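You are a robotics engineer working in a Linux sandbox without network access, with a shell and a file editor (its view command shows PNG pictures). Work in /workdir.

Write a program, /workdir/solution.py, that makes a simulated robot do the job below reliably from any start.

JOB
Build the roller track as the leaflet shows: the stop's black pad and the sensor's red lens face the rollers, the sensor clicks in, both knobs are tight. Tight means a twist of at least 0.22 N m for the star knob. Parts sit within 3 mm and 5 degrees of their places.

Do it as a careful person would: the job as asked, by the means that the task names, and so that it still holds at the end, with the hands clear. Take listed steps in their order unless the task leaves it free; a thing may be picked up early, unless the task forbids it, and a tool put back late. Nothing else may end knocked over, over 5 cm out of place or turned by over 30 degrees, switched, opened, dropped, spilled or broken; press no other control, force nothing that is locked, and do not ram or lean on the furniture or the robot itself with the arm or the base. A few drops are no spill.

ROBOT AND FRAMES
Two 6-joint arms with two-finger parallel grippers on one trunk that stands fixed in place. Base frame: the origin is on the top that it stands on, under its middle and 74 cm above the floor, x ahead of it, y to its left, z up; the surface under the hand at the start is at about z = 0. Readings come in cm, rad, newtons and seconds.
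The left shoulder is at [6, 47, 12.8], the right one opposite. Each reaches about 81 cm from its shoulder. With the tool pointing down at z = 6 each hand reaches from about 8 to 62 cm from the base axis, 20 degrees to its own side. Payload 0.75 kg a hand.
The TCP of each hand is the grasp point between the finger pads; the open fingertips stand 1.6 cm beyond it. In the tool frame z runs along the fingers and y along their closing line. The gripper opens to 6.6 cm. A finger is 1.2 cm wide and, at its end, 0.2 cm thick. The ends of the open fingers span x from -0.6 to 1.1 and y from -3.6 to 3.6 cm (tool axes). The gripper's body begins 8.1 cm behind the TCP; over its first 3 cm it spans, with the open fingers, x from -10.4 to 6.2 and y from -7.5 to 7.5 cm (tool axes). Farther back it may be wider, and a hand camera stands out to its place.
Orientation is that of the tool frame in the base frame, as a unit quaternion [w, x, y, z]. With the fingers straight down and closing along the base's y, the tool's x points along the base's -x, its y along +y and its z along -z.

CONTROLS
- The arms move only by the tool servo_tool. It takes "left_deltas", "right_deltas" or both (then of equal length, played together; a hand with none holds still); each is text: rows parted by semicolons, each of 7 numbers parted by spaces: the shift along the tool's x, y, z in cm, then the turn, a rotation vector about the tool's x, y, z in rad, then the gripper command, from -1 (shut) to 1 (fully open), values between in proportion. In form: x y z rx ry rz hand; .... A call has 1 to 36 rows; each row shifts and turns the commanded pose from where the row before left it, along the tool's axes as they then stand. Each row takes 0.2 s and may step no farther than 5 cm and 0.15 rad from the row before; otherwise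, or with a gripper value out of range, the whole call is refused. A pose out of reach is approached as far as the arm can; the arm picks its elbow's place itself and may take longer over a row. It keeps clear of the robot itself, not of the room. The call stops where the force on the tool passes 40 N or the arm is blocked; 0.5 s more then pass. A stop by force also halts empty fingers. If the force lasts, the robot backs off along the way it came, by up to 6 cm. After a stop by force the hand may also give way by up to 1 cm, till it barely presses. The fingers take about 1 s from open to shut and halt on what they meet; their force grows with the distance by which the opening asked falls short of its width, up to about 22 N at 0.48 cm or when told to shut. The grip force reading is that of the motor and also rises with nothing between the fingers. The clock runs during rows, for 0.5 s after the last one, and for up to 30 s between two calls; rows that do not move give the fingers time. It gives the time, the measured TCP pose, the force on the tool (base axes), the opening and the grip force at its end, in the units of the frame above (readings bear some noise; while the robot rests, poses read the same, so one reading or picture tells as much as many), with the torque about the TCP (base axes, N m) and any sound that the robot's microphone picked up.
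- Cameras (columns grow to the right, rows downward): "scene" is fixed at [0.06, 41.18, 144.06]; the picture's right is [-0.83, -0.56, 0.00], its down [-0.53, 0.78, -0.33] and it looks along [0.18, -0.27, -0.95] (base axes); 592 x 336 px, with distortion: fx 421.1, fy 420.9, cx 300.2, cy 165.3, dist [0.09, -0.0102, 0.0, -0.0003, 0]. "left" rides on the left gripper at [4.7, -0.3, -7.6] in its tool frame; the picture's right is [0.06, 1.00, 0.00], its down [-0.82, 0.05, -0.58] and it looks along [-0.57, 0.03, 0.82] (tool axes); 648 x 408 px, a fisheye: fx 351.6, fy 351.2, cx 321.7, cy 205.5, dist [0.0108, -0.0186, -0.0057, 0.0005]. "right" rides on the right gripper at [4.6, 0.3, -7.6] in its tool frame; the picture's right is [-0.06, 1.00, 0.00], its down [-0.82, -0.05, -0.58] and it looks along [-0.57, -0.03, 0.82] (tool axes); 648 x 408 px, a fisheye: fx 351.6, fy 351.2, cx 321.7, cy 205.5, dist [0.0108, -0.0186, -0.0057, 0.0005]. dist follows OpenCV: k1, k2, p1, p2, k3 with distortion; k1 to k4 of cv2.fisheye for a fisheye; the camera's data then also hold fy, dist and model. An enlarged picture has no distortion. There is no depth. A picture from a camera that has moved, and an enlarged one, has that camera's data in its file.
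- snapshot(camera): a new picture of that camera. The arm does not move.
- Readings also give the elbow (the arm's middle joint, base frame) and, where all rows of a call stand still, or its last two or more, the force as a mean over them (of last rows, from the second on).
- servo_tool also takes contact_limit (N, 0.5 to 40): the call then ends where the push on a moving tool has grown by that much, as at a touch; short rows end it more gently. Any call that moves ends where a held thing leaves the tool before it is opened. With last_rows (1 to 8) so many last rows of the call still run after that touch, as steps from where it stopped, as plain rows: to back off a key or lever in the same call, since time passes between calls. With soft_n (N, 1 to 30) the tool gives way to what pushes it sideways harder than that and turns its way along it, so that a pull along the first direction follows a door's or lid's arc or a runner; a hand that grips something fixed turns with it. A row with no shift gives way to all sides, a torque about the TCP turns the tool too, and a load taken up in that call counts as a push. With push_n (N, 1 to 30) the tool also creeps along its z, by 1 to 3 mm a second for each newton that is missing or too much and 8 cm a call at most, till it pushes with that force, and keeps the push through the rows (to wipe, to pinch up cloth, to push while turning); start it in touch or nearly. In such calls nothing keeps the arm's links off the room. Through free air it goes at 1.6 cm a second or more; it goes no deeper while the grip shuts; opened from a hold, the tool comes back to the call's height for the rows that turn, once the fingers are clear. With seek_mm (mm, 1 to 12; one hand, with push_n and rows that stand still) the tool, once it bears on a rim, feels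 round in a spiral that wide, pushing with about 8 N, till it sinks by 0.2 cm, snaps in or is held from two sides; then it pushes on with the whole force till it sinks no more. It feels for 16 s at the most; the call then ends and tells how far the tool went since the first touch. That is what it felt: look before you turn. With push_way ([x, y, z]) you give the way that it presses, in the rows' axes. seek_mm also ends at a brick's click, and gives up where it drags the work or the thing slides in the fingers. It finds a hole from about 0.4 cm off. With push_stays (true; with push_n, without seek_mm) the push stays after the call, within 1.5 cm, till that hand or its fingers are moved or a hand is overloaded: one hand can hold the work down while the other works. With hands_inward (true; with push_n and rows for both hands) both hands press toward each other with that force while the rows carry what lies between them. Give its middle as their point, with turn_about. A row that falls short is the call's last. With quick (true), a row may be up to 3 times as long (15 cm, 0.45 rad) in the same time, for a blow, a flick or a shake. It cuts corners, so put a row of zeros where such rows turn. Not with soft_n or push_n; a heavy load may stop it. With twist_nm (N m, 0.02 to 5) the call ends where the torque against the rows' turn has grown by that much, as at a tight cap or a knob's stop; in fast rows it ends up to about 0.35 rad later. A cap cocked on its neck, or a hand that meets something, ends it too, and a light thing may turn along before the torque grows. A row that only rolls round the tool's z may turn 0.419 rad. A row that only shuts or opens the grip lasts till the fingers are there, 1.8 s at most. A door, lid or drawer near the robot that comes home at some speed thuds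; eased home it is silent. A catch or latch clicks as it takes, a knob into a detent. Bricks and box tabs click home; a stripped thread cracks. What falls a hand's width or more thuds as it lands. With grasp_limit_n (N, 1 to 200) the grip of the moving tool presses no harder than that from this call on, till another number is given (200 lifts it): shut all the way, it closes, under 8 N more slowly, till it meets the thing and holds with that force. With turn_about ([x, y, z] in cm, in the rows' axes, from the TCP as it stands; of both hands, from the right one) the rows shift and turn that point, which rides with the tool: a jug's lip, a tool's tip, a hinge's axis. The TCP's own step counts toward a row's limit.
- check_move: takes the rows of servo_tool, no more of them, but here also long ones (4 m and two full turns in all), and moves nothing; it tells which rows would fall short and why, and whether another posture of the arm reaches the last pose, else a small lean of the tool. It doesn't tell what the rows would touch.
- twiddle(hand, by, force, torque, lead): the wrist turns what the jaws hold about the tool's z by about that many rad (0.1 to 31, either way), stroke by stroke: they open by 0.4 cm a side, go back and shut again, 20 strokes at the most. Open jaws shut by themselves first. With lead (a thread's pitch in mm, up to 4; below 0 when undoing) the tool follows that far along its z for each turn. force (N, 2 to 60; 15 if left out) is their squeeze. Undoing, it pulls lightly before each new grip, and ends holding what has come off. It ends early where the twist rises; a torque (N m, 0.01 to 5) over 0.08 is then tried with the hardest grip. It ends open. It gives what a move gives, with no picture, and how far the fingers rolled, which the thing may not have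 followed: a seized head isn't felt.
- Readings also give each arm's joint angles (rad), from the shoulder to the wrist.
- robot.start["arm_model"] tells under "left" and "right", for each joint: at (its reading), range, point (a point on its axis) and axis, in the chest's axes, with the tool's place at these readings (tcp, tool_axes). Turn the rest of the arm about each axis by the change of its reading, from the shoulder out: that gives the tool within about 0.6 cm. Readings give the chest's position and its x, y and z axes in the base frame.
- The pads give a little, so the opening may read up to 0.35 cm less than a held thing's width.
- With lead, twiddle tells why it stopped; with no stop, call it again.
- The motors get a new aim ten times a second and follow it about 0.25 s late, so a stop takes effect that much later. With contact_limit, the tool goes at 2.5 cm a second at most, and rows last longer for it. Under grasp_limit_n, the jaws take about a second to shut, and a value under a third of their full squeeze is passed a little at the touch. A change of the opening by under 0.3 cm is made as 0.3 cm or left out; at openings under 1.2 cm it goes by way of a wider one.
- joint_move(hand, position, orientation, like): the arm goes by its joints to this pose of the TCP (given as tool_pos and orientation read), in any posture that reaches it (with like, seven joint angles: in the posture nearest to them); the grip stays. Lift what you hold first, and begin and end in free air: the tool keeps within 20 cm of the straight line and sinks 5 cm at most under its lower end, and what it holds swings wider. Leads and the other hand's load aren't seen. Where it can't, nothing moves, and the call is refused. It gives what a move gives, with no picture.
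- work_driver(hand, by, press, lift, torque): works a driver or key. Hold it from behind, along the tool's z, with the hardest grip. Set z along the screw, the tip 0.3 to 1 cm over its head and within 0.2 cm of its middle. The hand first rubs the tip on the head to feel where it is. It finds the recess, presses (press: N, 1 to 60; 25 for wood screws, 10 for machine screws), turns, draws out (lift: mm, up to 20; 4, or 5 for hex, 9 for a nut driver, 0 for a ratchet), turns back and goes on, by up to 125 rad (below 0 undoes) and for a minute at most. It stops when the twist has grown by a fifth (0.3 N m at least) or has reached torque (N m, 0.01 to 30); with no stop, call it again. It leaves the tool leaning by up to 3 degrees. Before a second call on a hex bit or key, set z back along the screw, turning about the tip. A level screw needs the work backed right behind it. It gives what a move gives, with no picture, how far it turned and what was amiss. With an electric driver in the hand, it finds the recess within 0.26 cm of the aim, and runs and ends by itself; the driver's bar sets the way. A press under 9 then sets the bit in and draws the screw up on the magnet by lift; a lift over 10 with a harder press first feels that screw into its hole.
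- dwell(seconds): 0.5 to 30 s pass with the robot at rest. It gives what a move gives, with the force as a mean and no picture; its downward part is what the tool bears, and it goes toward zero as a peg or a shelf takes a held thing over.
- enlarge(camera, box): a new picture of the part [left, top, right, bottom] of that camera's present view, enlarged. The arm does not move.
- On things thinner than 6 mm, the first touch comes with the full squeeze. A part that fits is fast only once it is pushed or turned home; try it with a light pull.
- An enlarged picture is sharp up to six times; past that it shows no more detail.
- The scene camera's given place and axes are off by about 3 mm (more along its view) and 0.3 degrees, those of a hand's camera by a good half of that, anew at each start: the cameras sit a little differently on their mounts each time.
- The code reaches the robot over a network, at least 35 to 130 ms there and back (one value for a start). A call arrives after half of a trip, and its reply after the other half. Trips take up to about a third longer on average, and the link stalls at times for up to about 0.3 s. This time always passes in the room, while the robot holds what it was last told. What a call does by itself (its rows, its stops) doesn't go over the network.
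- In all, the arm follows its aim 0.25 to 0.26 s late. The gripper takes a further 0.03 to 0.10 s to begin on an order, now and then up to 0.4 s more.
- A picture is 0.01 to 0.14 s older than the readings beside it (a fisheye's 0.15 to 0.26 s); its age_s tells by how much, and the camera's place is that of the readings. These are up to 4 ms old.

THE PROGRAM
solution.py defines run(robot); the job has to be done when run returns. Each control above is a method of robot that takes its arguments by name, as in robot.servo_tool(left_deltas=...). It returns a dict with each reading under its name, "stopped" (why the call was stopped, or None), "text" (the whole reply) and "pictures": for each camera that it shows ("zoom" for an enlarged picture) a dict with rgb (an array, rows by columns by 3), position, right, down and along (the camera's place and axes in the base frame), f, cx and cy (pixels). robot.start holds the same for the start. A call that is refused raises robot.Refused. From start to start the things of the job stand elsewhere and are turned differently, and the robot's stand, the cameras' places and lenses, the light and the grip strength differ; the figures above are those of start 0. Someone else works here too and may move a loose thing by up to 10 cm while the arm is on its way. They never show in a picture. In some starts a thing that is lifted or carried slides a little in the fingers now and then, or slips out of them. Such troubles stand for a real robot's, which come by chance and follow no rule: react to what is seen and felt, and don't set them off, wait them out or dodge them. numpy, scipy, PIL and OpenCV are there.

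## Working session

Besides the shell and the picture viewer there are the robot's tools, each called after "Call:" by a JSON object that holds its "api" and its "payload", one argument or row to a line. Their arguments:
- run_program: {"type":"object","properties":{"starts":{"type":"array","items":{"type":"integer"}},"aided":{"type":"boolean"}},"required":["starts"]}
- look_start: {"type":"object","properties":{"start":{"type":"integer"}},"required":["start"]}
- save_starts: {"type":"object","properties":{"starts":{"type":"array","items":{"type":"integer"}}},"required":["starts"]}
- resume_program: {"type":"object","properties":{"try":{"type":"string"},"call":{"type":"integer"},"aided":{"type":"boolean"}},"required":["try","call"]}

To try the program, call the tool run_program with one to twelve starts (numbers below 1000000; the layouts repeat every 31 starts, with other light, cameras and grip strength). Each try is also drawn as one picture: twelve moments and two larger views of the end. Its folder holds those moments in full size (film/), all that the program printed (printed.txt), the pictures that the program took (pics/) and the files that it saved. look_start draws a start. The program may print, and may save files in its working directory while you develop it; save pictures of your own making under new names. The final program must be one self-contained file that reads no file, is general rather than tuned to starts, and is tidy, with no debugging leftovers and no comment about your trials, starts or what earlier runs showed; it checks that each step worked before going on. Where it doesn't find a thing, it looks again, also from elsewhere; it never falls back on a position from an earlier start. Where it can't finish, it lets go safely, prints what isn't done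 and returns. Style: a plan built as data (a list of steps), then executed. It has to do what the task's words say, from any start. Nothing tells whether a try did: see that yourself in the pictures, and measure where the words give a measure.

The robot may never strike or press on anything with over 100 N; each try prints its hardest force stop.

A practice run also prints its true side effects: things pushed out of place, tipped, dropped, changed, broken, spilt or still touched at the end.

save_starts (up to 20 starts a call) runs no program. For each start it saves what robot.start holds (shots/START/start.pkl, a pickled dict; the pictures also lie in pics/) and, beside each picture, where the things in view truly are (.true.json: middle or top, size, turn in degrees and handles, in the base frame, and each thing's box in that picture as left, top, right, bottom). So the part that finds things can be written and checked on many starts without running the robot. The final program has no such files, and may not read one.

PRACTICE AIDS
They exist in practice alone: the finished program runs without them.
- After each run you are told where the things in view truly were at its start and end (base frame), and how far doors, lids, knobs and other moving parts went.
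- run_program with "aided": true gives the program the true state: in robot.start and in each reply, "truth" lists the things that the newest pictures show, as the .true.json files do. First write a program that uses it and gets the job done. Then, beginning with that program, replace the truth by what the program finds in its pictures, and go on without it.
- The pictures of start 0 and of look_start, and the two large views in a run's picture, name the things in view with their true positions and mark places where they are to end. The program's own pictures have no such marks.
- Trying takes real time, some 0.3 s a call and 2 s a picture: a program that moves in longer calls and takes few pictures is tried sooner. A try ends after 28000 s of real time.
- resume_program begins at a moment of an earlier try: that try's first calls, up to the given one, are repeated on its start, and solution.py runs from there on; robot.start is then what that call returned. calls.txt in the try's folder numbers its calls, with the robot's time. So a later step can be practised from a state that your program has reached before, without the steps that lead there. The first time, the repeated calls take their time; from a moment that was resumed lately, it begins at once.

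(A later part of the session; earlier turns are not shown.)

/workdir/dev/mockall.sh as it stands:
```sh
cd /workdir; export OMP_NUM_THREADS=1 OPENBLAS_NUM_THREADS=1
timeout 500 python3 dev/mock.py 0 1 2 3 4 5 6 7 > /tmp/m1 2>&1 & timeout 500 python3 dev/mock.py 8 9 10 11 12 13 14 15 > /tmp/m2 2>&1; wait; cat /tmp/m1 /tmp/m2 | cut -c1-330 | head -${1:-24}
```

```bash
cd /workdir && cat src/g_planner.py src/z_plan.py; cat dev/hooks.py dev/build.py
```

```text
# --------------------------------------------------------------------------------------
# Choosing the hand, the grasp, and where to set a part down if it has to be taken anew
# --------------------------------------------------------------------------------------

SLACK = 1.5         # how much wider than a part the fingers open around it
REGRASP = 9.0       # the cost of setting a part down and taking it again


class Transfer:
    """One carry of a part: by which arm, in which grasp, from what opening, and to which pose (None for its seat).

    Where that pose is in the air, `then` is the carry by which the other arm takes over.
    """

    def __init__(self, arm, grasp, slack, spot, then=None):
        self.arm, self.grasp, self.opening, self.spot, self.then = arm, grasp, min(grasp.width + slack, WIDE), spot, then


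def free_places(bodies, apart):
    """Points on the bench, so far apart, that have room around them."""
    places, chosen = box(np.arange(11, 62, 1.0), np.arange(-48, 49, 1.0), (0.6,)), []
    room = distance(places, bodies)
    while room.max() > 3.2:
        chosen.append(places[room.argmax()] * (1, 1, 0))
        room[np.linalg.norm(places - chosen[-1], axis=1) < apart] = 0
    return chosen


def free_spots(cell, thing):
    """Poses in which the thing could rest on the bench, and a cost for how cramped each is."""
    kind, others = thing.kind, cell.obstacles([thing])[1:] + [(BENCH_FRONT, pose())]
    chosen = free_places(others, 4 if kind.shape.radius < 5 else 2)
    spots = np.array([shifted(kind.stands, place) for place in chosen]).reshape(-1, 4, 4)
    room = distance(apply(spots, kind.skin[:16 if kind.shape.radius < 5 else 50]), others, 5).min(axis=1)
    return spots[room > 1.5], 6 / room[room > 1.5]


def plan_transfer(cell, thing, seat):
    """The first carry of the cheapest chain of carries that brings the thing to its seat, if there is one."""
    kind, holder = thing.kind, thing.base if thing.base in cell.arms else None
    goals = np.array([cell.frame.pose @ seat.pose @ twin for twin in kind.twins])
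    options = [(arm, grasp) for arm in cell.arms for grasp in kind.grasps]
    if holder:
        options.append((holder, Grasp(inverse(thing.local), holder.gap, 0)))

    def cheapest(spots, cramped, most, slack=SLACK, least=0.08):
        places = np.concatenate([[thing.pose], goals, spots])
        is_goal = (np.arange(len(places)) > 0) & (np.arange(len(places)) <= len(goals))
        lifts = np.where(is_goal, seat.way[0][2, 3] + 0.2, 2.5)[:, None] * UP
        steepest, costs = np.where(is_goal, seat.lean, 60 * DEG), np.full((len(places), len(options)), np.inf)
        for k, (arm, grasp) in enumerate(options):
            fit = -places[:, 2, :3] @ grasp.pose[:3, 2] > np.cos(steepest)
            costs[fit, k] = np.maximum(*(arm.strain(shifted(places[fit] @ grasp.pose, by)) for by in (0, lifts[fit]))) + grasp.cost
            costs[0, k] += 5 * sum(a is arm and np.abs(g.pose - grasp.pose)[:3, :3].max() < 0.45 for a, g in thing.failed)
        if holder:
            costs[0] = np.inf
            costs[0, -1] = 0
        stay = np.r_[np.inf, np.full(len(goals), np.inf), REGRASP + cramped]
        unchecked = np.isfinite(costs)
        unchecked[0] &= not holder
        while True:
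            values = [np.where(is_goal, 0, np.inf)]
            onward = [(costs + values[0][:, None]).min(axis=0)]
            for _ in range(3 if len(spots) else 0):
                values.append(np.where(is_goal, 0, stay + (costs + onward[-1]).min(axis=1)))
                onward.append((costs + values[-1][:, None]).min(axis=0))
            if not (costs[0] + onward[-1]).min() < most:
                return None
            chain, at = [], 0
            while not is_goal[at]:
                k = (costs[at] + onward.pop()).argmin()
                chain += [(at, k), ((costs[:, k] + values.pop()).argmin(), k)]
                at = chain[-1][0]
            for k in {k for at, k in chain if unchecked[at, k]}:
                (arm, grasp), index = options[k], np.flatnonzero(unchecked[:, k])
                for back in (0, 2.5):
                    tools = places[index] @ grasp.pose @ pose((0, 0, -back))
                    room = cell.clearance(arm, tools, grasp.width + slack, [thing], loaded=False, far=6.5)
                    clear = room > np.where((index == 0) | (grasp not in kind.grasps), least, 0.08)
                    costs[index[~clear], k], index = np.inf, index[clear]
                unchecked[:, k] = False
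            if all(np.isfinite(costs[link]) for link in chain):
                at, k = chain[1]
                DEV.log("plan", kind.name, [(options[k][0].name, int(k), "%.0f" % costs[at, k], places[at][:2, 3].round().tolist()) for at, k in chain])  #D
                return Transfer(*options[k], slack, None if is_goal[at] else places[at])

    transfer = cheapest(np.zeros((0, 4, 4)), np.zeros(0), REGRASP)
    spots = transfer or free_spots(cell, thing)
    # Where the part lies cramped, the fingers open less and may brush its neighbours.
    return transfer or cheapest(*spots, np.inf) or cheapest(*spots, np.inf, 0.6, 0) or cheapest(*spots, np.inf, 0.6, -0.3)


def plan_handover(cell, thing):
    """The carry that holds a part, which has fallen over, half upright for the other hand to take, if there is one."""
    upright = [g for g in thing.kind.grasps if g.cost == 0 and g.pose[2, 2] < -0.999]
    best, transfer = np.inf, None
    for arm, grasp, slack in itertools.product(cell.arms, thing.kind.passes, (SLACK, 0.6)):
        tools = np.array([thing.pose @ grasp.pose @ pose((0, 0, -back)) for back in (0, 2.5)])
        room = cell.clearance(arm, tools, min(grasp.width + slack, WIDE), [thing], loaded=False).min()
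        first = arm.strain(tools).max() + 5 / slack + 5 * thing.failed.count((arm, grasp)) if room > 0 else np.inf
        half_up = pose(rotation=turn(unit(np.cross(grasp.pose[:3, 2], -UP)) * np.pi / 4))
        spots = shifted(all_ways([half_up], 15), (30, 0, 16))
        for second in upright:
            costs = first + arm.strain(spots @ grasp.pose) + cell.other(arm).strain(spots @ second.pose)
            if costs.min() < best:
                best = costs.min()
                transfer = Transfer(arm, grasp, slack, spots[costs.argmin()], Transfer(cell.other(arm), second, SLACK, None))
    return transfer


def way_down(cell, arm):
    """A pose of the tool, leaning as it does now, that has what it holds just over a free part of the bench."""
    thing, others = arm.held, cell.obstacles()[1:] + [(BENCH_FRONT, pose())]
    points = np.vstack([apply(thing.local, thing.kind.shape.corners), hand_balls(arm.gap + SLACK)[0]])
    level = shifted(arm.pose, -thing.centre)
    level = raised(level, 0.15 - apply(level, points)[:, 2].min())
    tools = np.array([flat(*place[:2], yaw * DEG) @ level for place in free_places(others, 3) for yaw in range(0, 360, 30)])
    room = distance(apply(tools @ thing.local, thing.kind.skin[:30]), others, 5).min(axis=1)
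    costs = np.where(room > 1, arm.strain(tools) + 20 / np.maximum(room, 1), np.inf)
    for k in np.argsort(costs)[:min(np.isfinite(costs).sum(), 300)]:
        if cell.clearance(arm, [raised(tools[k], 1.2)], arm.gap + SLACK)[0] > 0.08:
            return tools[k]
    raise Setback(f"there is no place to set down the {thing.kind.name}")
# --------------------------------------------------------------------------------------
# The plan, in the leaflet's order
# --------------------------------------------------------------------------------------

Step = collections.namedtuple("Step", "name kind skill seat")

# The stop's tongue has hardly any play between the sides. So one end goes down first, well inside
# its side, and is drawn against it; then the other end follows.
TONGUE_IN = [over(3.4, 0.3, 3), over(2.3, 0.3, 3), over(1.15, 0.3, 3), over(1.15, -0.3, 3), over(0.5, -0.3)]

PLAN = [
    *[Step(f"{kind.name} in slot {k + 1}", kind, lay_in, Seat(pose((SLOTS[k], 0, 3.4)), [over(1.55), over(0.35)], 0.15))
      for k, kind in enumerate([STEEL] * 4 + [BRAKE] * 2)],
    Step("end stop in its slot", STOP, lay_in, Seat(pose((16.3, 0, 1.45)), TONGUE_IN, 0.09)),
    Step("sensor clicked in", SENSOR, click_in, Seat(pose((13.7, 14.1, 2.2)), [over(1.7), over(0.5)], 0.09)),
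    *[Step(f"guide rail {k + 1} on its pins", GUIDE, lay_in,
           Seat(pose((0, y, SIDE_TOP)), [over(2.8), over(1.6), over(0.5)], 0.08))
      for k, y in enumerate((SIDE_Y, -SIDE_Y))],
    *[Step(f"star knob {k + 1} tight", KNOB, screw_on,
           Seat(pose((0, y, 5.67)), [over(1.25), over(0.35)], 0.06, lean=8 * DEG, roll=240 * DEG))
      for k, y in enumerate((SIDE_Y, -SIDE_Y))],
]
TRIES = 8


def part_for(cell, step):
    """The part to use in a step: the one in a hand or on the frame, else the nearest that has not given trouble."""
    parts = [t for t in cell.things if t.kind is step.kind and not t.fitted]
    if not any(t.found for t in parts):
        cell.search(parts)
        cell.look_for_lost()
    if not any(t.found for t in parts):
        raise Setback(f"no {step.kind.name} is to be seen")
    seat = (cell.frame.pose @ step.seat.pose)[:3, 3]
    return min([t for t in parts if t.found],
               key=lambda t: (t.base not in cell.arms + [cell.frame], t.tries // 3, np.linalg.norm(t.centre - seat)))


def recover(cell):
    """Gets the hands into free air after a setback, and notes what has fallen."""
    for arm in cell.arms:
        if arm.held and arm.gap < 0.5:
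            cell.miss(arm.held)
            arm.held = None
        if not arm.held and not arm.opening:
            arm.set_opening(min(arm.gap + SLACK, WIDE))
        for _ in range(4):
            if cell.clearance(arm, [arm.pose], arm.gap)[0] < 1:
                way = raised(arm.pose, 2) if arm.held else arm.pose @ pose((0, 0, -2))
                arm.line(arm.within_reach(way, STRETCH + 0.15), 0.5, free=False)


def attempt(cell, name, action):
    """Tries an action again and again, recovering in between. Tells whether it got done."""
    for count in range(TRIES):
        DEV.log("==== STEP", name, count)  #D
        DEV.checkpoint(cell)  #D
        try:
            if count:
                recover(cell)
            action()
            return True
        except Setback as setback:
            print(f"{name}: {setback}")
            DEV.log("SETBACK", setback)  #D
    return False


def carry_out(cell, step):
    cell.look_for_lost()
    cell.find_frame()
    part = part_for(cell, step)
    part.tries += 1
    check_seated(cell, step.skill(cell, part, step.seat), part, step.seat)
    part.put(part.level(over(step.seat.pose[2, 3])), on_bench(0.04, 0.2), cell.frame)
    part.fitted = True


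def finish(cell):
    """Sets down whatever is still held, and takes the hands clear."""
    for arm in cell.arms:
        if arm.held:
            put_aside(cell, arm)
    for arm in cell.arms:
        cell.park(arm)


def run(robot):
    cell, steps = Cell(robot), list(PLAN)  #F
    cell, steps = DEV.restore(robot) or Cell(robot), [PLAN[k] for k in DEV.opt.get("steps", range(12))]  #D
    if "resume" in DEV.opt or attempt(cell, "survey", cell.survey):  #D
    if attempt(cell, "survey", cell.survey):  #F
        DEV.state(cell)  #D
        if DEV.opt.get("recover"): recover(cell)  #D
        while steps and attempt(cell, steps[0].name, functools.partial(carry_out, cell, steps[0])):
            steps.pop(0)
    if not attempt(cell, "hands clear", functools.partial(finish, cell)):
        print("Not done: hands clear")
    print("Not done: " + ", ".join(step.name for step in steps) if steps else "The roller track is built.")
    DEV.state(cell)  #D
import os,pickle,time,json
import numpy as np, cv2
np.set_printoptions(precision=2,suppress=True,linewidth=220)
class Dev:
    def __init__(s,G): s.G=G; s.f=None; s.n=0; s.t=0; s.calls=0; s.pic=0; s.truth={}; s.moves=[]; s.t0=time.time(); s.keep=True
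    def log(s,*a):
        if s.f is None: s.f=open('dev.log','w')
        print('%d|%.0f'%(s.calls,s.t),*a,file=s.f,flush=True)
    def called(s,cell,name,args,r):
        s.calls+=1; s.t=r.get('t',s.t); s.cell=cell
        if r.get('pictures'): s.pic+=1
        if r.get('truth'): s.truth=r['truth']
        extra=[l for l in r['text'].split('\n') if not l.startswith(('left_','right_','t:','chest','taken')) and 'joints allow' not in l and 'times; it has' not in l]
        if extra or r.get('stopped'): s.log('  >>',name,{k:v for k,v in args.items() if 'deltas' not in k},r.get('stopped'),'|'.join(extra)[:500])
    def moved(s,arm,goal,way,run,free,r):
        s.moves.append((arm.name,goal,arm.read,arm.aim,way,run,free,arm.held and arm.held.kind.name,arm.force,s.calls))
        if len(s.moves)%20==0: s.save()
    def save(s): pickle.dump(s.moves,open('moves.pkl','wb'))
    def err(s,t):
        G=s.G; names={'frame':'track frame','cradle':'roller cradle','sensor':'photo sensor'}
        tr=s.truth['things'] if isinstance(s.truth,dict) and 'things' in s.truth else s.truth
        c=[x for x in tr or [] if isinstance(x,dict) and x.get('name')==names.get(t.kind.name,t.kind.name)]
        if not c: return ''
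        p=G['apply'](t.pose,(2.25,1.4,3.2)) if t.kind.name=='frame' else t.centre
        x=min(c,key=lambda x:np.linalg.norm(x['centre']-p)); return 'e'+str(np.round(p-x['centre'],2))
    def fitted(s,cell,eye,things,fit,tag=''):
        G=s.G; s.n+=1; v=fit.view; P=fit.poses; out=[]
        for k,t in enumerate(things):
            d=G['difference'](G['inverse'](fit.start[0])@fit.start[k+1],G['inverse'](P[0])@P[k+1])
            out.append('%s m%.2f n%.0f d%.2f/%.1f %s'%(t.kind.name,fit.match[k],fit.shown[k],np.linalg.norm(d[:3]),np.degrees(np.linalg.norm(d[3:])),s.err(t)))
        s.log('fit#%d'%s.n,tag,eye.name,'z' if not v.fisheye and not any(v.dist) else '','x%.1f'%np.linalg.norm(fit.x),' ; '.join(out))
        im=np.ascontiguousarray(v.rgb).copy()
        for _,e,_ in fit.edges():
            o,st=e.search(2.5)
            for p,oo,ss in zip(e.pixels,o,st):
                c=(0,255,0) if ss>0 and abs(oo)<1.2 else (255,0,255) if ss==0 else (255,128,0)
                cv2.circle(im,tuple(int(x) for x in p*16),10,c,-1,cv2.LINE_AA,4)
        os.makedirs('fits',exist_ok=True); cv2.imwrite('fits/%03d.jpg'%s.n,im[...,::-1],[1,92])
        if s.keep:
            kinds={id(K.shape):n for n,K in G.items() if isinstance(K,G['Kind'])}; kinds.update({id(S):n for n,S in G.items() if isinstance(S,G['Shape'])}); kinds.update({id(S):k for k,S in G['FINGERS'].items()})
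            nm=lambda B:[(kinds[id(a)],b) for a,b in B]
            vv={k:x for k,x in v.__dict__.items() if k not in('image','rgb','camera')}
            pickle.dump(dict(view=vv,png=cv2.imencode('.png',v.rgb)[1],start=fit.start,shapes=[kinds[id(x)] for x in fit.shapes],root=fit.root,x=fit.x,others=nm(fit.others),riders=nm(fit.riders),eye=eye.name,truth=s.truth),open('fits/%03d.pkl'%s.n,'wb'))
    def state(s,cell):
        for a in cell.arms: s.log(a.name,'off',np.degrees(a.offsets),'sd',np.degrees(np.sqrt(np.diag(cell.belief.covariance)[a.offset_span])),'sag',np.degrees(a.sag),'fr',np.degrees(a.friction))
        for t in cell.things:
            if t.found: s.log('  ',t.kind.name,t.centre,'%.0f'%np.degrees(s.G['heading'](t.pose)),s.err(t))
        s.log('real %.0fs cpu %.0fs pics %d'%(time.time()-s.t0,time.process_time(),s.pic)); s.save()
    def _names(s): return {id(v):k for k,v in s.G.items() if isinstance(v,(s.G['Kind'],s.G['Shape'])) or isinstance(v,type) and v.__module__==s.G['Kind'].__module__}
    def checkpoint(s,cell):
        if s.opt.get('mock'): return
        N=s._names(); N[id(cell.robot)]='robot'
        class P(pickle.Pickler):
            def persistent_id(p,o): return N.get(id(o))
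            def reducer_override(p,o):
                if isinstance(o,s.G['View']): return (object.__new__,(type(o),),{k:v for k,v in o.__dict__.items() if k not in('rgb','image')})
                if id(type(o)) in N and not isinstance(o,(type,tuple)): return (object.__new__,(type(o),),o.__dict__)
                return NotImplemented
        os.makedirs('cp',exist_ok=True); P(open('cp/%d.pkl'%s.calls,'wb')).dump(cell)
    def restore(s,robot):
        if 'resume' not in s.opt: return None
        import glob
        run,call=s.opt['resume']
        class U(pickle.Unpickler):
            def persistent_load(p,n): return robot if n=='robot' else s.G[n]
        s.calls=call; cell=U(open(glob.glob('/workdir/runs/%s/cp/%d.pkl'%(run,call))[0],'rb')).load(); return cell
    def peek(s,cell,arm):
        if s.opt.get('mock') or not s.opt.get('peek'): return
        cell.picture(cell.other(arm).camera,cell.outline([arm.held]))
        tr=s.truth['things'] if isinstance(s.truth,dict) and 'things' in s.truth else s.truth
        s.log('PEEK',[(x['name'],x['centre'],x['yaw'],x['tilt']) for x in tr or [] if x['name'] in('star knob','guide rail','track frame','photo sensor') and x['centre'][2]>2])
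    def guessed(s,cell,view,thing,guesses):
        G=s.G
        for g in guesses[:4]:
            thing.put(g.place,np.zeros(6)); s.log('   guess %.0f m%.2f n%.0f'%(g.score,g.met/g.shown,g.shown),thing.centre,'up',g.place[2,:3],s.err(thing))
        if guesses:
            thing.put(guesses[0].place,np.full(6,1e-3)); s.fitted(cell,view.camera,[thing],cell.fit(view,[thing])[0].refine((3,)),'guess')
        thing.lose()
    def drop(s,cell,arm,where):
        G=s.G; D=s.opt.get('drop')
        if not D or D[0][0] not in arm.held.kind.name or D[0][1]!=where: return
        _,_,up,rv=D.pop(0)
        if up or any(rv):
            T=G['raised'](arm.pose,up)@G['pose'](rotation=G['turn'](np.radians(rv)))
            try: cell.travel(arm,arm.within_reach(T,58))
            except G['Setback'] as e: s.log('drop pose',e); cell.travel(arm,arm.within_reach(G['raised'](arm.pose,up),58))
        s.log('DROP',arm.held.kind.name,arm.held.centre); arm.set_opening(G['WIDE']); arm.set_opening(0); s.checkpoint(cell)
        raise G['Setback']('dropped')
import glob,sys,re
final='--final' in sys.argv
src=''.join(open(f).read().rstrip('\n')+'\n\n\n' for f in sorted(glob.glob('/workdir/src/*.py'))).rstrip('\n')+'\n'
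if final:
    src=''.join(l for l in src.splitlines(True) if not l.rstrip().endswith('#D')).replace('  #F\n','\n'); assert 'DEV' not in src
else:
    src=''.join(l for l in src.splitlines(True) if not l.rstrip().endswith('#F'))
    opts=[a for a in sys.argv[1:] if '=' in a]
    src=src.replace('DEG = np.pi / 180\n','import sys; sys.path.insert(0,"/workdir/dev"); import hooks; DEV=hooks.Dev(globals()); DEV.opt=dict(%s)\nDEG = np.pi / 180\n'%','.join(opts),1)
open('/workdir/solution.py','w').write(src); compile(src,'solution.py','exec'); print(len(src.splitlines()),'lines')
```

```bash
cd /workdir && cat src/h_skills.py
```

```text
# --------------------------------------------------------------------------------------
# Taking parts up and setting them down
# --------------------------------------------------------------------------------------

IN_FINGERS = np.r_[0.2, 0.04, 0.2, 1 * DEG, 2 * DEG, 0.7 * DEG]      # the doubt about a part just grasped
SLIDING = np.array([1, 0, 1, 0, 1, 0])                               # the ways in which the pads leave it free
SLIPPED = np.r_[0.9, 0, 0.9, 0, 10 * DEG, 0]                         # how far it may have gone in them


def inspect(cell, arm, thing, shift):
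    """Looks at a thing and its neighbours with the hand's camera, and tells how far it lies from where it was thought."""
    outline = cell.outline([thing])
    group = [thing] + [t for t in cell.standing([thing]) if t.kind.tint and not t.base and distance(outline, [t.body]).min() < 6]
    for member in [t for t in group if not t.base and t is not cell.frame]:
        member.loosen(on_bench(shift, shift * 40 / member.kind.shape.radius))
    view, first = cell.picture(arm.camera), shift > 0.3
    if thing.kind.mix_ups and first:
        cell.sort_out(view, thing)
    seen, gone = cell.measure([view], group, [] if thing.base else [(thing, on_bench(1.5, 10))])
    if thing not in seen or first and thing.kind in ROLLERS and cell.roller_sort(view, thing) not in (None, thing.kind):
        gone.append(thing)
    gone = [t for t in gone if t is not cell.frame]
    for lost in gone:
        if lost in cell.standing():
            cell.miss(lost)
    if gone:
        raise Setback(f"the {gone[-1].kind.name} is not where it was")
    return np.linalg.norm(cell.outline([thing]) - outline, axis=1).max()


def grip(cell, thing, transfer):
    """Brings the fingers around a thing from close by, watching it all the way, and shuts them on it."""
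    arm, grasp = transfer.arm, transfer.grasp
    thing.failed.append((arm, grasp))
    arm.set_opening(transfer.opening)
    cell.travel(arm, arm.within_reach(thing.pose @ grasp.pose @ pose((0, 0, -2.8)), STRETCH - 0.01))
    if inspect(cell, arm, thing, 0.1) > 1:
        raise Setback(f"the {thing.kind.name} has been moved")
    tool = thing.pose @ grasp.pose
    arm.settle(arm.within_reach(tool @ pose((0, 0, -2.8)), STRETCH), box((-3, 3), (0,), (0,)), 0.3, 2)
    arm.line(tool)
    arm.settle(tool, box((-3, 3), (0,), (0,)), 0.14, 4)
    if inspect(cell, arm, thing, 0.05) > 0.7:
        raise Setback(f"the {thing.kind.name} has been moved")
    before = inverse(arm.pose) @ thing.pose
    arm.set_opening(0)
    DEV.log("GRIP", thing.kind.name, arm.gap, difference(tool, arm.pose) / ([1] * 3 + [DEG] * 3))  #D
    if abs(arm.gap - grasp.width + 0.08) > 0.35:
        arm.set_opening(transfer.opening)
        if thing in cell.standing():
            cell.miss(thing)
        raise Setback(f"the {thing.kind.name} was not grasped")
    thing.failed = []
    # The pads centre the thing between them and square it up; the rest stays as it was seen.
    arm.hold(thing, nudge(difference(pose(), before @ grasp.pose) * SLIDING) @ inverse(grasp.pose), IN_FINGERS)


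def pick(cell, thing, seat):
    """Takes a thing up in the way that suits its seat, and returns the arm that holds it."""
    for _ in range(3):
        transfer = plan_transfer(cell, thing, seat) or plan_handover(cell, thing)
        if not transfer:
            cell.miss(thing)
            raise Setback(f"no way is seen to bring the {thing.kind.name} to its place")
        arm = transfer.arm
        cell.park(cell.other(arm))
        arm.set_opening(WIDE)
        if not cell.hover(arm, thing.pose @ transfer.grasp.pose, 8, 3):
            cell.view_from(arm, thing.centre, 24)
        if inspect(cell, arm, thing, 0.4) < 1:
            break
    grip(cell, thing, transfer)
    arm.line(arm.within_reach(raised(arm.pose, 1.5), STRETCH + 0.15), 0.5)
    arm.line(arm.within_reach(raised(arm.pose, 3)))
    DEV.drop(cell, arm, "lift")  #D
    return hand_over(cell, thing, transfer) if transfer.then else arm


def hand_over(cell, thing, transfer):
    """Passes a thing from one hand to the other, and returns the arm that then holds it."""
    giver, taker = transfer.arm, transfer.then.arm
    cell.travel(giver, tool_for(giver, transfer.spot))
    sight_load(cell, giver)
    cell.hover(taker, thing.pose @ transfer.then.grasp.pose, 8)
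    inspect(cell, taker, thing, 0)
    grip(cell, thing, transfer.then)
    giver.held = None
    giver.set_opening(transfer.opening)
    withdraw(giver, 6)
    giver.set_opening(WIDE)
    cell.park(giver)
    return taker


def withdraw(arm, by=4.0):
    """Draws the open fingers back from what they are around."""
    for share in (0.5, 0.5):
        arm.line(arm.within_reach(arm.pose @ pose((0, 0, -by * share)), STRETCH + 0.15))


def release(arm, place, spread, base=None):
    thing, arm.held = arm.held, None
    arm.set_opening(min(arm.gap + SLACK, WIDE))
    thing.put(place, spread, base)
    withdraw(arm)
    arm.set_opening(WIDE)


def tool_for(arm, place, height=0.0):
    """The pose of the tool that has the held thing so high above a place."""
    return raised(place, height) @ inverse(arm.held.local)


def sight_load(cell, arm):
    """Measures how the thing sits in the fingers and where the frame is beside it. Returns what showed, and what is gone."""
    thing = arm.held
    thing.loosen(IN_FINGERS * SLIDING)
    cell.frame.loosen(on_bench(0.08, 0.25))
    result = cell.measure(cell.all_round(arm, thing), [thing] + cell.track(), [(thing, SLIPPED), (cell.frame, on_bench(1.2, 3))])  #D
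    DEV.log("inhand", thing.local[:3, 3], turn_vector(thing.local) / DEG, "sd", np.sqrt(np.diag(cell.belief.covariance)[thing.span]) / ([1] * 3 + [DEG] * 3))  #D
    return result  #D
    return cell.measure(cell.all_round(arm, thing), [thing] + cell.track(), [(thing, SLIPPED), (cell.frame, on_bench(1.2, 3))])  #F


def set_down(cell, arm, spot):
    cell.hover(arm, tool_for(arm, spot), up=3)
    sight_load(cell, arm)
    arm.line(arm.within_reach(tool_for(arm, spot, 1), STRETCH))
    arm.settle(tool_for(arm, spot, 1), apply(arm.held.local, arm.held.kind.skin[:8]), 0.2, 3)
    arm.line(tool_for(arm, spot, -0.2), 0.4, free=False)
    release(arm, spot, on_bench(0.3, 4))


def put_aside(cell, arm):
    """Lays what the hand holds on the bench, however it sits in the fingers; it has to be looked for afterwards."""
    thing, tool = arm.held, way_down(cell, arm)
    cell.travel(arm, raised(tool, 1.2))
    arm.line(tool, 0.2, free=False)
    release(arm, thing.pose, on_bench(1, 10))
    cell.miss(thing)


def bring(cell, thing, seat):
    """Gets the thing into a hand that can put it on its seat, and returns that hand's arm."""
    for _ in range(6):
        arm = thing.base if thing.base in cell.arms else pick(cell, thing, seat)
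        transfer = plan_transfer(cell, thing, seat)
        if not transfer:
            put_aside(cell, arm)
            break
        if transfer.spot is None:
            return arm
        set_down(cell, arm, transfer.spot)
    raise Setback(f"the {thing.kind.name} does not come into a fit grasp")


# --------------------------------------------------------------------------------------
# Fitting parts to the frame
# --------------------------------------------------------------------------------------

ON_SEAT = np.r_[0.08, 0.08, 0.06, 0.3 * DEG, 1.5 * DEG, 0.3 * DEG]   # the doubt about a part that lies in its seat
ASTRAY = np.r_[0.6, 0.6, 1.0, 5 * DEG, 6 * DEG, 3 * DEG]             # and about one that does not
LEAD = 0.125 / (2 * np.pi)      # how far a knob goes down for each rad
THREAD = 33.0                   # how far it turns from the top of its stud to the rail
AROUND_KNOB = 5.2               # the opening with which the fingers swing past it
TIGHT = 0.42                    # the twist read at the wrist, in N m, with a margin for its friction


class Seat:
    """A part's pose on the frame.

    The `way` in is a list of the part's poses as seen from the seat: it is lined up at the first,
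    to within `aim`, and each further one lies just past a point where it may catch. `lean` is how
    far the hand may lean while it puts it there, and `roll` how far the hand should be free to turn.
    """

    def __init__(self, place, way, aim, lean=55 * DEG, roll=0.0):
        self.pose, self.way, self.aim, self.lean, self.roll = place, way, aim, lean, roll


def over(height, aside=0.0, tilt=0.0):
    """A pose over a seat, shifted along its y and tilted by so many degrees about its x."""
    return pose((0, aside, height), rot_x(tilt * DEG))


def tool_at(cell, arm, seat, twin, station):
    """The pose of the tool that has the held part, turned by the twin, at a station on its way to the seat."""
    return tool_for(arm, cell.frame.pose @ seat.pose @ station @ twin)


def handiest(cell, arm, tools, seat):
    """Which of the poses of the tool suits the arm best at this seat, and how far the hand can turn on from it."""
    angles = np.linspace(0, seat.roll, 13 if seat.roll else 1)
    rolled = np.concatenate([tools @ flat(0, 0, angle) for angle in angles])
    free = cell.clearance(arm, rolled, AROUND_KNOB, cell.things, loaded=False).reshape(len(angles), -1) > 0.7
    free &= arm.side * (arm.joints(tools) - arm.offsets)[:, 5] - angles[:, None] > -2.6
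    steps = np.cumprod(free, axis=0).sum(axis=0)
    best = (arm.strain(tools) - 3 * steps).argmin()
    return best, angles[max(steps[best] - 1, 0)]


def line_up(cell, thing, seat):
    """Holds the part just over its seat.

    Returns the arm, the twin by which the part will lie turned, and how far the hand can turn there.
    """
    twins = np.array(thing.kind.twins)
    for _ in range(4):
        arm = bring(cell, thing, seat)
        DEV.checkpoint(cell)  #D
        best, roll = handiest(cell, arm, tool_at(cell, arm, seat, twins, seat.way[0]), seat)
        before = tool_at(cell, arm, seat, twins[best], seat.way[0])
        if not cell.hover(arm, before, up=1.5):
            raise Setback(f"there is no room for the {thing.kind.name} over its place")
        DEV.drop(cell, arm, "seat")  #D
        seen, gone = sight_load(cell, arm)
        if thing in gone and arm.gap > 0.5:
            put_aside(cell, arm)
            raise Setback(f"the {thing.kind.name} is not seen in the fingers")
        if not set(seen) & set(cell.track()):
            cell.miss(cell.frame)
            raise Setback("the frame is not where it was")
        tool = tool_at(cell, arm, seat, twins[best], seat.way[0])
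        if (np.linalg.norm(difference(before, tool).reshape(2, 3), axis=1) < (0.6, 3 * DEG)).all():
            break
    arm.line(tool)
    arm.settle(tool, apply(thing.local, thing.kind.skin[:8]), seat.aim)
    return arm, twins[best], roll


def lower(cell, arm, seat, twin):
    """Lowers the part to its seat, feeling about where it catches."""
    thing = arm.held

    def short_of(station):
        return thing.centre[2] - apply(cell.frame.pose @ seat.pose @ station @ twin, thing.kind.shape.centre)[2]

    for station in seat.way[1:]:
        if short_of(station) > -0.45:
            arm.line(tool_at(cell, arm, seat, twin, station), 0.3, free=False)
        DEV.log("gate %.2f" % station[2, 3], difference(cell.frame.pose @ seat.pose @ station @ twin, thing.pose) / ([1] * 3 + [DEG] * 3), arm.force)  #D
        if short_of(station) + max(arm.force[2], 0) / 25 > 0.42:
            DEV.log("CAUGHT")  #D
            arm.feel_for_hole(8, 4)
            DEV.log("sought", difference(cell.frame.pose @ seat.pose @ twin, thing.pose) / ([1] * 3 + [DEG] * 3), arm.force)  #D
            if short_of(station) > 0.2:
                raise Setback(f"the {thing.kind.name} does not go in")
    if arm.aim_known or short_of(over(0)) > 0.3:
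        arm.line(tool_at(cell, arm, seat, twin, over(-0.2)), 0.3, free=False)
    DEV.log("down", difference(cell.frame.pose @ seat.pose @ twin, thing.pose) / ([1] * 3 + [DEG] * 3), arm.force)  #D
    if short_of(over(0)) > 0.48:
        raise Setback(f"the {thing.kind.name} does not go home")


def is_fast(arm):
    """Tries with a light pull whether what the hand holds is fast."""
    low = arm.pose
    arm.line(raised(low, 0.4), 0.3, free=False)
    rise, pull = arm.pose[2, 3] - low[2, 3], -arm.force[2]
    DEV.log("pulled", arm.force, "rise %.2f" % rise)  #D
    arm.line(raised(low, -0.1), 0.3, free=False)
    return rise < 0.12 or rise < 0.25 and pull > 8


def lay_in(cell, thing, seat):
    arm, twin, _ = line_up(cell, thing, seat)
    lower(cell, arm, seat, twin)
    release(arm, seat.pose @ twin, ON_SEAT, cell.frame)
    return arm


def over_top(cell, arm, thing):
    """The handiest pose of the tool that has the lowest point of the shut fingertips on the middle of the thing's top."""
    top = apply(thing.pose, (0, 0, thing.kind.shape.corners[:, 2].max()))
    leans = [turn(lean * DEG) for lean in box(range(-20, 21, 10), range(-20, 21, 10), (0,))]
    tools = np.array([pose(top, lean @ rot_z(yaw * DEG) @ DOWN) for lean in leans for yaw in range(0, 360, 30)])
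    tools = np.array([T @ pose((-0.42 + np.clip(4 * T[2, 0], -0.45, 0.45), 0, -TIP)) for T in tools])
    costs = np.maximum(arm.strain(tools), arm.strain(raised(tools, 1.5))) + 30 * (1 + tools[:, 2, 2]) + 10 * np.abs(tools[:, 2, 0])
    return tools[np.where(cell.clearance(arm, tools, 0, [thing]) > 0.08, costs, np.inf).argmin()]


def press_on(cell, arm, thing):
    """Pushes on a thing's top, harder and harder and keeping it upright, till it is heard to click."""
    arm.set_opening(0)
    grasp = inverse(thing.pose) @ over_top(cell, arm, thing)
    cell.hover(arm, thing.pose @ grasp, up=1.5)
    cell.measure([cell.picture(arm.camera)], [thing] + cell.track())
    tool = thing.pose @ grasp
    arm.line(raised(tool, 0.5))
    arm.settle(raised(tool, 0.5), np.array([(0.42, 0, TIP)]), 0.12, 4)
    arm.line(tool, 0.3, free=False)
    for _ in range(25):
        drift = (arm.pose - tool)[:3, 3] * (1, 1, 0)
        force = 3 if np.linalg.norm(drift) < 0.16 else 0.5
        if clicked(cell) or arm.force[2] > 30 or arm.bear_down(force, -0.7 * drift)["cut short"]:
            break
        DEV.log("pressed", (arm.pose - tool)[:3, 3], arm.force)  #D
    arm.line(arm.within_reach(raised(tool, 1.5), STRETCH), 0.4, free=False)
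    arm.set_opening(WIDE)
    thing.loosen(2 * ON_SEAT)


def click_in(cell, thing, seat):
    """Stands the part in its socket, then presses it home."""
    if not is_seated(cell, thing, seat) or thing.tries % 2:
        cell.sounds, thing.arm = "", lay_in(cell, thing, seat)
        check_seated(cell, thing.arm, thing, seat)
    if not clicked(cell):
        press_on(cell, thing.arm, thing)
    if not clicked(cell):
        raise Setback(f"the {thing.kind.name} does not click in")
    return thing.arm


def clicked(cell):
    return "snap" in cell.sounds or "click" in cell.sounds


def start_thread(cell, knob, seat):
    """Sets the knob on its stud and turns it, till a light pull finds it fast. Returns the arm."""
    for _ in range(5):
        arm, twin, roll = line_up(cell, knob, seat)
        arm.line(tool_at(cell, arm, seat, twin, seat.way[1]), 0.3, free=False)
        DEV.log("touch", difference(cell.frame.pose @ seat.pose @ twin, knob.pose) / ([1] * 3 + [DEG] * 3), arm.force)  #D
        arm.roll(roll)
        DEV.log("turned", difference(cell.frame.pose @ seat.pose @ twin, knob.pose) / ([1] * 3 + [DEG] * 3), arm.force)  #D
        if is_fast(arm):
            knob.turned, knob.arm = roll, arm
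            leave_on_stud(cell, arm, knob, seat)
            return arm
        arm.roll(-roll)
        arm.line(raised(arm.pose, 1.5), 0.3, free=False)
    raise Setback("the knob does not take to its thread")


def leave_on_stud(cell, arm, knob, seat):
    """Opens the fingers around a knob that is on its thread."""
    yaw, height = heading(inverse(cell.frame.pose) @ arm.pose), max(THREAD - knob.turned, 0) * LEAD
    knob.put(seat.pose @ flat(0, 0, yaw, height), np.r_[0.03, 0.03, 0.05, 0, 0, 4 * DEG], cell.frame)
    arm.held = None
    arm.set_opening(AROUND_KNOB)


def stroke(cell, arm, knob, seat):
    """Grips the knob square and on its axis, and turns it. Returns how far, and the twist if it stalled."""
    tools = np.array([knob.pose @ flat(0, 0, k * np.pi / 3) @ KNOB.grasps[0].pose for k in range(6)])
    best, roll = handiest(cell, arm, tools, seat)
    if np.linalg.norm((tools[best] - arm.pose)[:3, 3]) > 1:
        arm.set_opening(AROUND_KNOB)
        cell.hover(arm, tools[best], 2.5)
        arm.line(tools[best])
    arm.roll(arm.side * (arm.q - arm.joints(tools[best]))[5], 0.35)
    cell.frame.loosen(on_bench(0.15, 0.3))
    seen, _ = cell.measure([cell.picture(arm.camera)], [knob] + cell.track(), [(knob, np.r_[0, 0, 0.3, 0, 0, 15 * DEG])])
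    if knob in seen:
        arm.settle(knob.pose @ flat(0, 0, best * np.pi / 3) @ KNOB.grasps[0].pose, box((-1.5, 1.5), (0,), (0,)), 0.1, 3)
    arm.set_opening(0)
    if arm.gap < 2.5:
        cell.miss(knob)
        raise Setback("the knob is not on its stud")
    gone, twist = arm.roll(roll, 0.3 if knob.turned + roll < THREAD - 3 else 0.12, twist_nm=0.15), 0.0
    DEV.log("stroke %.2f total %.1f" % (gone, knob.turned + gone), arm.force, arm.torque, "gap", arm.gap)  #D
    for _ in range(10 if gone < roll - 0.1 else 0):
        gone += arm.roll(0.05, 0.02)
        twist = max(twist, -arm.torque @ arm.pose[:3, 2])
        DEV.log("twist %.2f" % (-arm.torque @ arm.pose[:3, 2]))  #D
        if twist > TIGHT:
            break
    knob.turned += gone
    leave_on_stud(cell, arm, knob, seat)
    return gone, twist


def screw_on(cell, knob, seat):
    """Turns the knob till it is tight; short of the thread's length, only a second stall at the same place counts."""
    arm, stalled = knob.arm if knob.turned else start_thread(cell, knob, seat), False
    for _ in range(40):
        gone, twist = stroke(cell, arm, knob, seat)
        if twist > TIGHT and knob.turned > THREAD - 4 or stalled and gone < 0.7 and twist > TIGHT - 0.08:
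            withdraw(arm)
            arm.set_opening(WIDE)
            return arm
        stalled = twist > TIGHT - 0.08
        if knob.turned > 2 * THREAD:
            break
    raise Setback("the knob does not come tight")


def is_seated(cell, thing, seat):
    """Whether the thing, as last seen, lies on the seat."""
    if thing.base is not cell.frame:
        return False
    skin = thing.kind.skin if thing.kind not in (*ROLLERS, KNOB) else thing.kind.axis
    off = [np.abs(apply(thing.local, skin) - apply(seat.pose @ twin, skin)).max(axis=0) for twin in thing.kind.twins]
    DEV.log("SEATED?", thing.kind.name, min(off, key=max), thing.local[:3, 3])  #D
    return (np.array(off) < (0.35, 0.35, 0.5)).all(axis=1).any()


def check_seated(cell, arm, thing, seat):
    """Looks from all round at a part that has just been let go."""
    cell.frame.loosen(on_bench(0.1, 0.3))
    cell.hover(arm, arm.pose, up=5)
    if thing not in cell.measure(cell.all_round(arm, thing), [thing] + cell.track(), [(thing, ASTRAY)])[0]:
        cell.miss(thing)
    if not is_seated(cell, thing, seat):
        raise Setback(f"the {thing.kind.name} does not lie in its place")
```

```bash
cd /workdir && python3 dev/build.py && bash dev/mockall.sh 40
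```

```text
2193 lines
0 625s 303 calls cpu 7  L0+0 L0+0 R0+0 R0+0 R0+0 L0+0 R0+0 R6+6/R0+0 L0+0 R5+6 L0+0 L1+0  set()
1 722s 335 calls cpu 13  L0+0 R0+0 L0+0 R0+0 R0+0 L0+0 R1+1 R1+1/L5+8 R3+3/L2+1 L0+3 L0+0 L1+1/R0+0  set()
2 635s 312 calls cpu 9  L0+0 L0+0 R0+0 R0+0 R0+0 L0+0 R0+0 R0+0/R4+8/R0+0 R1+2 L0+0 L1+0 L0+0  set()
3 640s 315 calls cpu 15  L0+0 L0+0 R0+1 R0+0 R0+0 L0+1 R0+0 R2+0/R6+6/R0+0 R3+3 L0+0 L1+2 L0+0  set()
4 672s 320 calls cpu 8  L0+0 R0+0 L1+0 R0+0 L0+1 R0+0 R0+0 R1+1/R5+9 R0+0 L0+0 L0+0/R0+0 L0+0  set()
5 771s 366 calls cpu 59  L0+0 L0+0 R0+0 R0+0 R0+0 L0+0/R0+0 R0+0 R1+1/L6+8/R0+0 L1+4 R0+0 L0+0/R0+0 L2+1/L0+0  set()
6 677s 317 calls cpu 9  R0+0 L0+0 R0+0 L0+0 R0+1 L0+0 R1+0/L2+0 R0+0/L5+8 L0+0 R4+3 L0+0 L0+0  set()
7 648s 328 calls cpu 39  L0+0 L0+0 R0+0 R0+0 R0+0 L0+0/R0+0 R0+0 R6+6/R0+0 R0+0 L2+0 L0+0/R0+0 L0+0  set()
8 665s 329 calls cpu 15  L0+0 L0+0 R0+1 R1+1 R0+0 L0+1 R0+0 R3+0/R4+7/R0+1 R3+5 L0+0 L0+2 L3+3/L0+0  set()
9 609s 298 calls cpu 6  L0+0 L0+0 R0+1 R0+0 R0+0 L0+0 R1+0 R5+6/R0+0 L3+3 L0+0 L0+0 L0+0  set()
10 631s 315 calls cpu 14  L0+0 L0+0 R0+1 R0+0 R0+0 L0+0 R0+0 R0+0/R4+8/R0+1 R3+3 L0+0 L0+2 L2+0  set()
11 652s 329 calls cpu 29  L0+0 L0+0 R0+0 R0+0 R0+0 L0+0/R0+0 R0+0 R7+4/R0+0 R0+0 L0+0 L1+1/R0+0 L1+0  set()
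12 681s 317 calls cpu 9  R0+0 L0+0 R0+0 L0+1 R0+0 L1+2 R1+0 R7+5/L0+0 L0+0 R1+0 L0+0 L1+1/R0+0  set()
13 634s 304 calls cpu 7  L0+1 R0+0 L0+0 R1+0 R0+0 L0+0 R2+0 R8+11 R3+1 L0+0 L1+2/R0+0 L0+0  set()
14 691s 321 calls cpu 11  L0+0 R0+0 L1+0 R0+0 R0+0 L0+0 R2+0 R4+4/L6+8 L0+0 R1+1 L0+0 L2+1/R0+0  set()
15 665s 384 calls cpu 9  L0+0 L0+0 R0+0 R0+0 R0+0 L1+4 R1+0 R0+0/R7+5 L0+0 R0+0 L0+2 L2+3/L0+0  set()
```

```bash
cd /workdir && python3 dev/build.py 'steps=[6,7,8,10]' 'drop=[("stop","lift",5,(0,20,0)),("sensor","seat",0,(0,0,0)),("guide","lift",6,(20,0,0)),("knob","lift",8,(0,40,0))]'
```

```text
2193 lines
```

Call:
{"api": "run_program", "payload": {
  "starts": [31,33,35,37],
  "aided": true
}}

```text
start 31: the program ran to its end; ended at 1301 s after 651 calls; force stops 0; side effects: none; picture: runs/028_start31/film.png
truly, at the start (base frame, cm): track frame middle [28.9, 3.7, 3.2], turned -82.0 degrees; steel roller middle [34.7, 38.3, 2.2], turned -90.0 degrees; steel roller middle [27.3, -21.6, 2.2], turned -93.0 degrees; steel roller middle [34.8, 27.1, 2.2], turned -90.0 degrees; steel roller middle [26.7, -32.8, 2.2], turned -93.0 degrees; brake roller middle [34.7, 32.7, 2.2], turned -90.0 degrees; brake roller middle [27.0, -27.2, 2.2], turned -93.0 degrees; end stop middle [35.2, -46.7, 2.5], turned -100.0 degrees; guide rail middle [51.5, 26.4, 0.8], turned 87.0 degrees; guide rail middle [56.5, -8.9, 0.8], turned -91.0 degrees; star knob middle [34.2, 46.4, 1.3], turned -68.0 degrees; star knob middle [30.8, 53.0, 1.3], turned -79.0 degrees; photo sensor middle [65.7, -26.2, 1.0], turned -32.0 degrees; roller cradle middle [27.0, -27.3, 1.3], turned -93.0 degrees; roller cradle middle [34.7, 32.6, 1.3], turned -90.0 degrees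; leaflet middle [69.5, 3.7, 13.3], turned -90.0 degrees
truly, at the end (base frame, cm): track frame middle [28.9, 3.8, 3.2], turned -82.0 degrees; steel roller middle [34.7, 38.3, 2.2], turned -90.0 degrees; steel roller middle [27.3, -21.6, 2.2], turned -93.0 degrees; steel roller middle [34.8, 27.1, 2.2], turned -90.0 degrees; steel roller middle [26.7, -32.8, 2.2], turned -93.0 degrees; brake roller middle [34.7, 32.7, 2.2], turned -90.0 degrees; brake roller middle [27.0, -27.2, 2.2], turned -93.0 degrees; end stop middle [29.6, -10.1, 3.9], turned -82.0 degrees; guide rail middle [8.6, -14.6, 0.8], turned 90.0 degrees; guide rail middle [38.4, 7.4, 4.9], turned -82.0 degrees; star knob middle [38.4, 7.5, 6.9], turned 159.0 degrees; star knob middle [30.8, 53.0, 1.3], turned -79.0 degrees; photo sensor middle [43.4, -5.6, 4.3], turned -81.0 degrees; roller cradle middle [34.7, 32.6, 1.3], turned -90.0 degrees; roller cradle middle [27.0, -27.3, 1.3], turned -93.0 degrees
end stop in its slot: dropped
sensor clicked in: dropped
guide rail 1 on its pins: dropped
guide rail 1 on its pins: the guide rail has been moved
star knob 1 tight: dropped
star knob 1 tight: the star knob is not where it was
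The roller track is built.

start 33: the program ran to its end; ended at 1177 s after 633 calls; force stops 0; side effects: none; picture: runs/028_start33/film.png
truly, at the start (base frame, cm): track frame middle [29.1, 2.5, 3.2], turned -89.0 degrees; steel roller middle [32.1, 35.8, 2.2], turned -85.0 degrees; steel roller middle [28.3, -23.0, 2.2], turned -96.0 degrees; steel roller middle [33.1, 24.6, 2.2], turned -85.0 degrees; steel roller middle [27.3, -34.1, 2.2], turned -96.0 degrees; brake roller middle [32.6, 30.2, 2.2], turned -85.0 degrees; brake roller middle [27.8, -28.5, 2.2], turned -96.0 degrees; end stop middle [38.6, -41.2, 2.5], turned 92.0 degrees; guide rail middle [50.8, 29.0, 0.8], turned -84.0 degrees; guide rail middle [48.7, -12.3, 0.8], turned -98.0 degrees; star knob middle [34.7, 47.3, 1.3], turned 57.0 degrees; star knob middle [60.6, 30.1, 1.3], turned -120.0 degrees; photo sensor middle [47.9, -35.2, 1.0], turned 100.0 degrees; roller cradle middle [27.8, -28.6, 1.3], turned -96.0 degrees; roller cradle middle [32.6, 30.1, 1.3], turned -85.0 degrees; leaflet middle [67.7, 1.2, 13.3], turned -89.0 degrees
truly, at the end (base frame, cm): track frame middle [29.0, 2.6, 3.2], turned -89.0 degrees; steel roller middle [32.1, 35.8, 2.2], turned -85.0 degrees; steel roller middle [28.3, -23.0, 2.2], turned -96.0 degrees; steel roller middle [33.1, 24.6, 2.2], turned -85.0 degrees; steel roller middle [27.3, -34.1, 2.2], turned -96.0 degrees; brake roller middle [32.6, 30.2, 2.2], turned -85.0 degrees; brake roller middle [27.8, -28.5, 2.2], turned -96.0 degrees; end stop middle [28.0, -11.2, 3.9], turned -89.0 degrees; guide rail middle [50.8, 29.0, 0.8], turned -84.0 degrees; guide rail middle [38.9, 5.1, 4.9], turned -89.0 degrees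; star knob middle [34.7, 47.3, 1.3], turned 57.0 degrees; star knob middle [38.9, 5.1, 6.9], turned 31.0 degrees; photo sensor middle [42.2, -8.5, 4.3], turned -89.0 degrees; roller cradle middle [32.6, 30.1, 1.3], turned -85.0 degrees; roller cradle middle [27.8, -28.6, 1.3], turned -96.0 degrees
end stop in its slot: dropped
sensor clicked in: dropped
guide rail 1 on its pins: dropped
guide rail 1 on its pins: the guide rail has slipped out
star knob 1 tight: dropped
The roller track is built.

start 35: the program ran to its end; ended at 875 s after 341 calls; force stops 0; side effects: none; picture: runs/028_start35/film.png
truly, at the start (base frame, cm): track frame middle [27.4, -6.7, 3.2], turned -162.0 degrees; steel roller middle [23.0, 27.3, 2.2], turned -90.0 degrees; steel roller middle [35.2, -31.7, 2.2], turned -83.0 degrees; steel roller middle [22.9, 16.1, 2.2], turned -90.0 degrees; steel roller middle [36.5, -42.8, 2.2], turned -83.0 degrees; brake roller middle [22.9, 21.7, 2.2], turned -90.0 degrees; brake roller middle [35.8, -37.3, 2.2], turned -83.0 degrees; end stop middle [30.6, -55.2, 2.5], turned 78.0 degrees; guide rail middle [54.0, 15.2, 0.8], turned -86.0 degrees; guide rail middle [53.3, -24.8, 0.8], turned -85.0 degrees; star knob middle [48.6, 42.8, 1.3], turned 67.0 degrees; star knob middle [38.5, 41.8, 1.3], turned 121.0 degrees; photo sensor middle [64.5, -35.4, 1.0], turned -84.0 degrees; roller cradle middle [22.9, 21.6, 1.3], turned -90.0 degrees; roller cradle middle [35.8, -37.3, 1.3], turned -83.0 degrees; leaflet middle [68.6, -6.4, 13.3], turned -93.0 degrees
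truly, at the end (base frame, cm): track frame middle [27.4, -6.7, 3.2], turned -162.0 degrees; steel roller middle [23.0, 27.3, 2.2], turned -90.0 degrees; steel roller middle [35.2, -31.7, 2.2], turned -83.0 degrees; steel roller middle [22.9, 16.1, 2.2], turned -90.0 degrees; steel roller middle [36.5, -42.8, 2.2], turned -83.0 degrees; brake roller middle [22.9, 21.7, 2.2], turned -90.0 degrees; brake roller middle [35.8, -37.3, 2.2], turned -83.0 degrees; end stop middle [13.7, -9.5, 3.9], turned -162.0 degrees; guide rail middle [54.0, 15.2, 0.8], turned -86.0 degrees; guide rail middle [53.3, -24.8, 0.8], turned -85.0 degrees; star knob middle [48.6, 42.8, 1.3], turned 67.0 degrees; star knob middle [38.5, 41.8, 1.3], turned 121.0 degrees; photo sensor middle [14.3, -28.6, 0.8], turned -25.0 degrees; roller cradle middle [35.8, -37.3, 1.3], turned -83.0 degrees; roller cradle middle [22.9, 21.6, 1.3], turned -90.0 degrees
end stop in its slot: the end stop has slipped out
end stop in its slot: dropped
sensor clicked in: dropped
sensor clicked in: no way is seen to bring the sensor to its place
sensor clicked in: no way is seen to bring the sensor to its place
sensor clicked in: no way is seen to bring the sensor to its place
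sensor clicked in: no way is seen to bring the sensor to its place
sensor clicked in: no way is seen to bring the sensor to its place
sensor clicked in: no way is seen to bring the sensor to its place
sensor clicked in: no way is seen to bring the sensor to its place
Not done: sensor clicked in, guide rail 1 on its pins, star knob 1 tight

start 37: the program ran to its end; ended at 1348 s after 666 calls; force stops 0; side effects: none; picture: runs/028_start37/film.png
truly, at the start (base frame, cm): track frame middle [29.2, 8.7, 3.2], turned -10.0 degrees; steel roller middle [36.5, 43.8, 2.2], turned -96.0 degrees; steel roller middle [30.5, -13.4, 2.2], turned -93.0 degrees; steel roller middle [35.4, 32.6, 2.2], turned -96.0 degrees; steel roller middle [29.8, -24.6, 2.2], turned -93.0 degrees; brake roller middle [36.0, 38.2, 2.2], turned -96.0 degrees; brake roller middle [30.2, -19.0, 2.2], turned -93.0 degrees; end stop middle [27.5, -34.6, 2.5], turned -92.0 degrees; guide rail middle [52.5, 34.4, 0.8], turned 92.0 degrees; guide rail middle [52.3, 0.5, 0.8], turned -97.0 degrees; star knob middle [42.5, 51.2, 1.3], turned -10.0 degrees; star knob middle [59.4, 41.3, 1.3], turned -104.0 degrees; photo sensor middle [51.2, -36.5, 1.0], turned 14.0 degrees; roller cradle middle [30.2, -19.0, 1.3], turned -93.0 degrees; roller cradle middle [36.0, 38.1, 1.3], turned -96.0 degrees; leaflet middle [67.0, 11.9, 13.3], turned -92.0 degrees
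truly, at the end (base frame, cm): track frame middle [29.1, 8.8, 3.2], turned -10.0 degrees; steel roller middle [36.5, 43.8, 2.2], turned -96.0 degrees; steel roller middle [30.5, -13.4, 2.2], turned -93.0 degrees; steel roller middle [35.4, 32.6, 2.2], turned -96.0 degrees; steel roller middle [29.8, -24.6, 2.2], turned -93.0 degrees; brake roller middle [36.0, 38.2, 2.2], turned -96.0 degrees; brake roller middle [30.2, -19.0, 2.2], turned -93.0 degrees; end stop middle [42.6, 4.9, 3.9], turned -10.0 degrees; guide rail middle [28.6, 18.9, 4.9], turned 170.0 degrees; guide rail middle [52.3, 0.5, 0.8], turned -97.0 degrees; star knob middle [28.6, 19.0, 6.9], turned -110.0 degrees; star knob middle [59.4, 41.3, 1.3], turned -104.0 degrees; photo sensor middle [42.6, 19.6, 4.3], turned -10.0 degrees; roller cradle middle [36.0, 38.1, 1.3], turned -96.0 degrees; roller cradle middle [30.2, -19.0, 1.3], turned -93.0 degrees
end stop in its slot: dropped
sensor clicked in: dropped
guide rail 1 on its pins: dropped
star knob 1 tight: dropped
The roller track is built.
```

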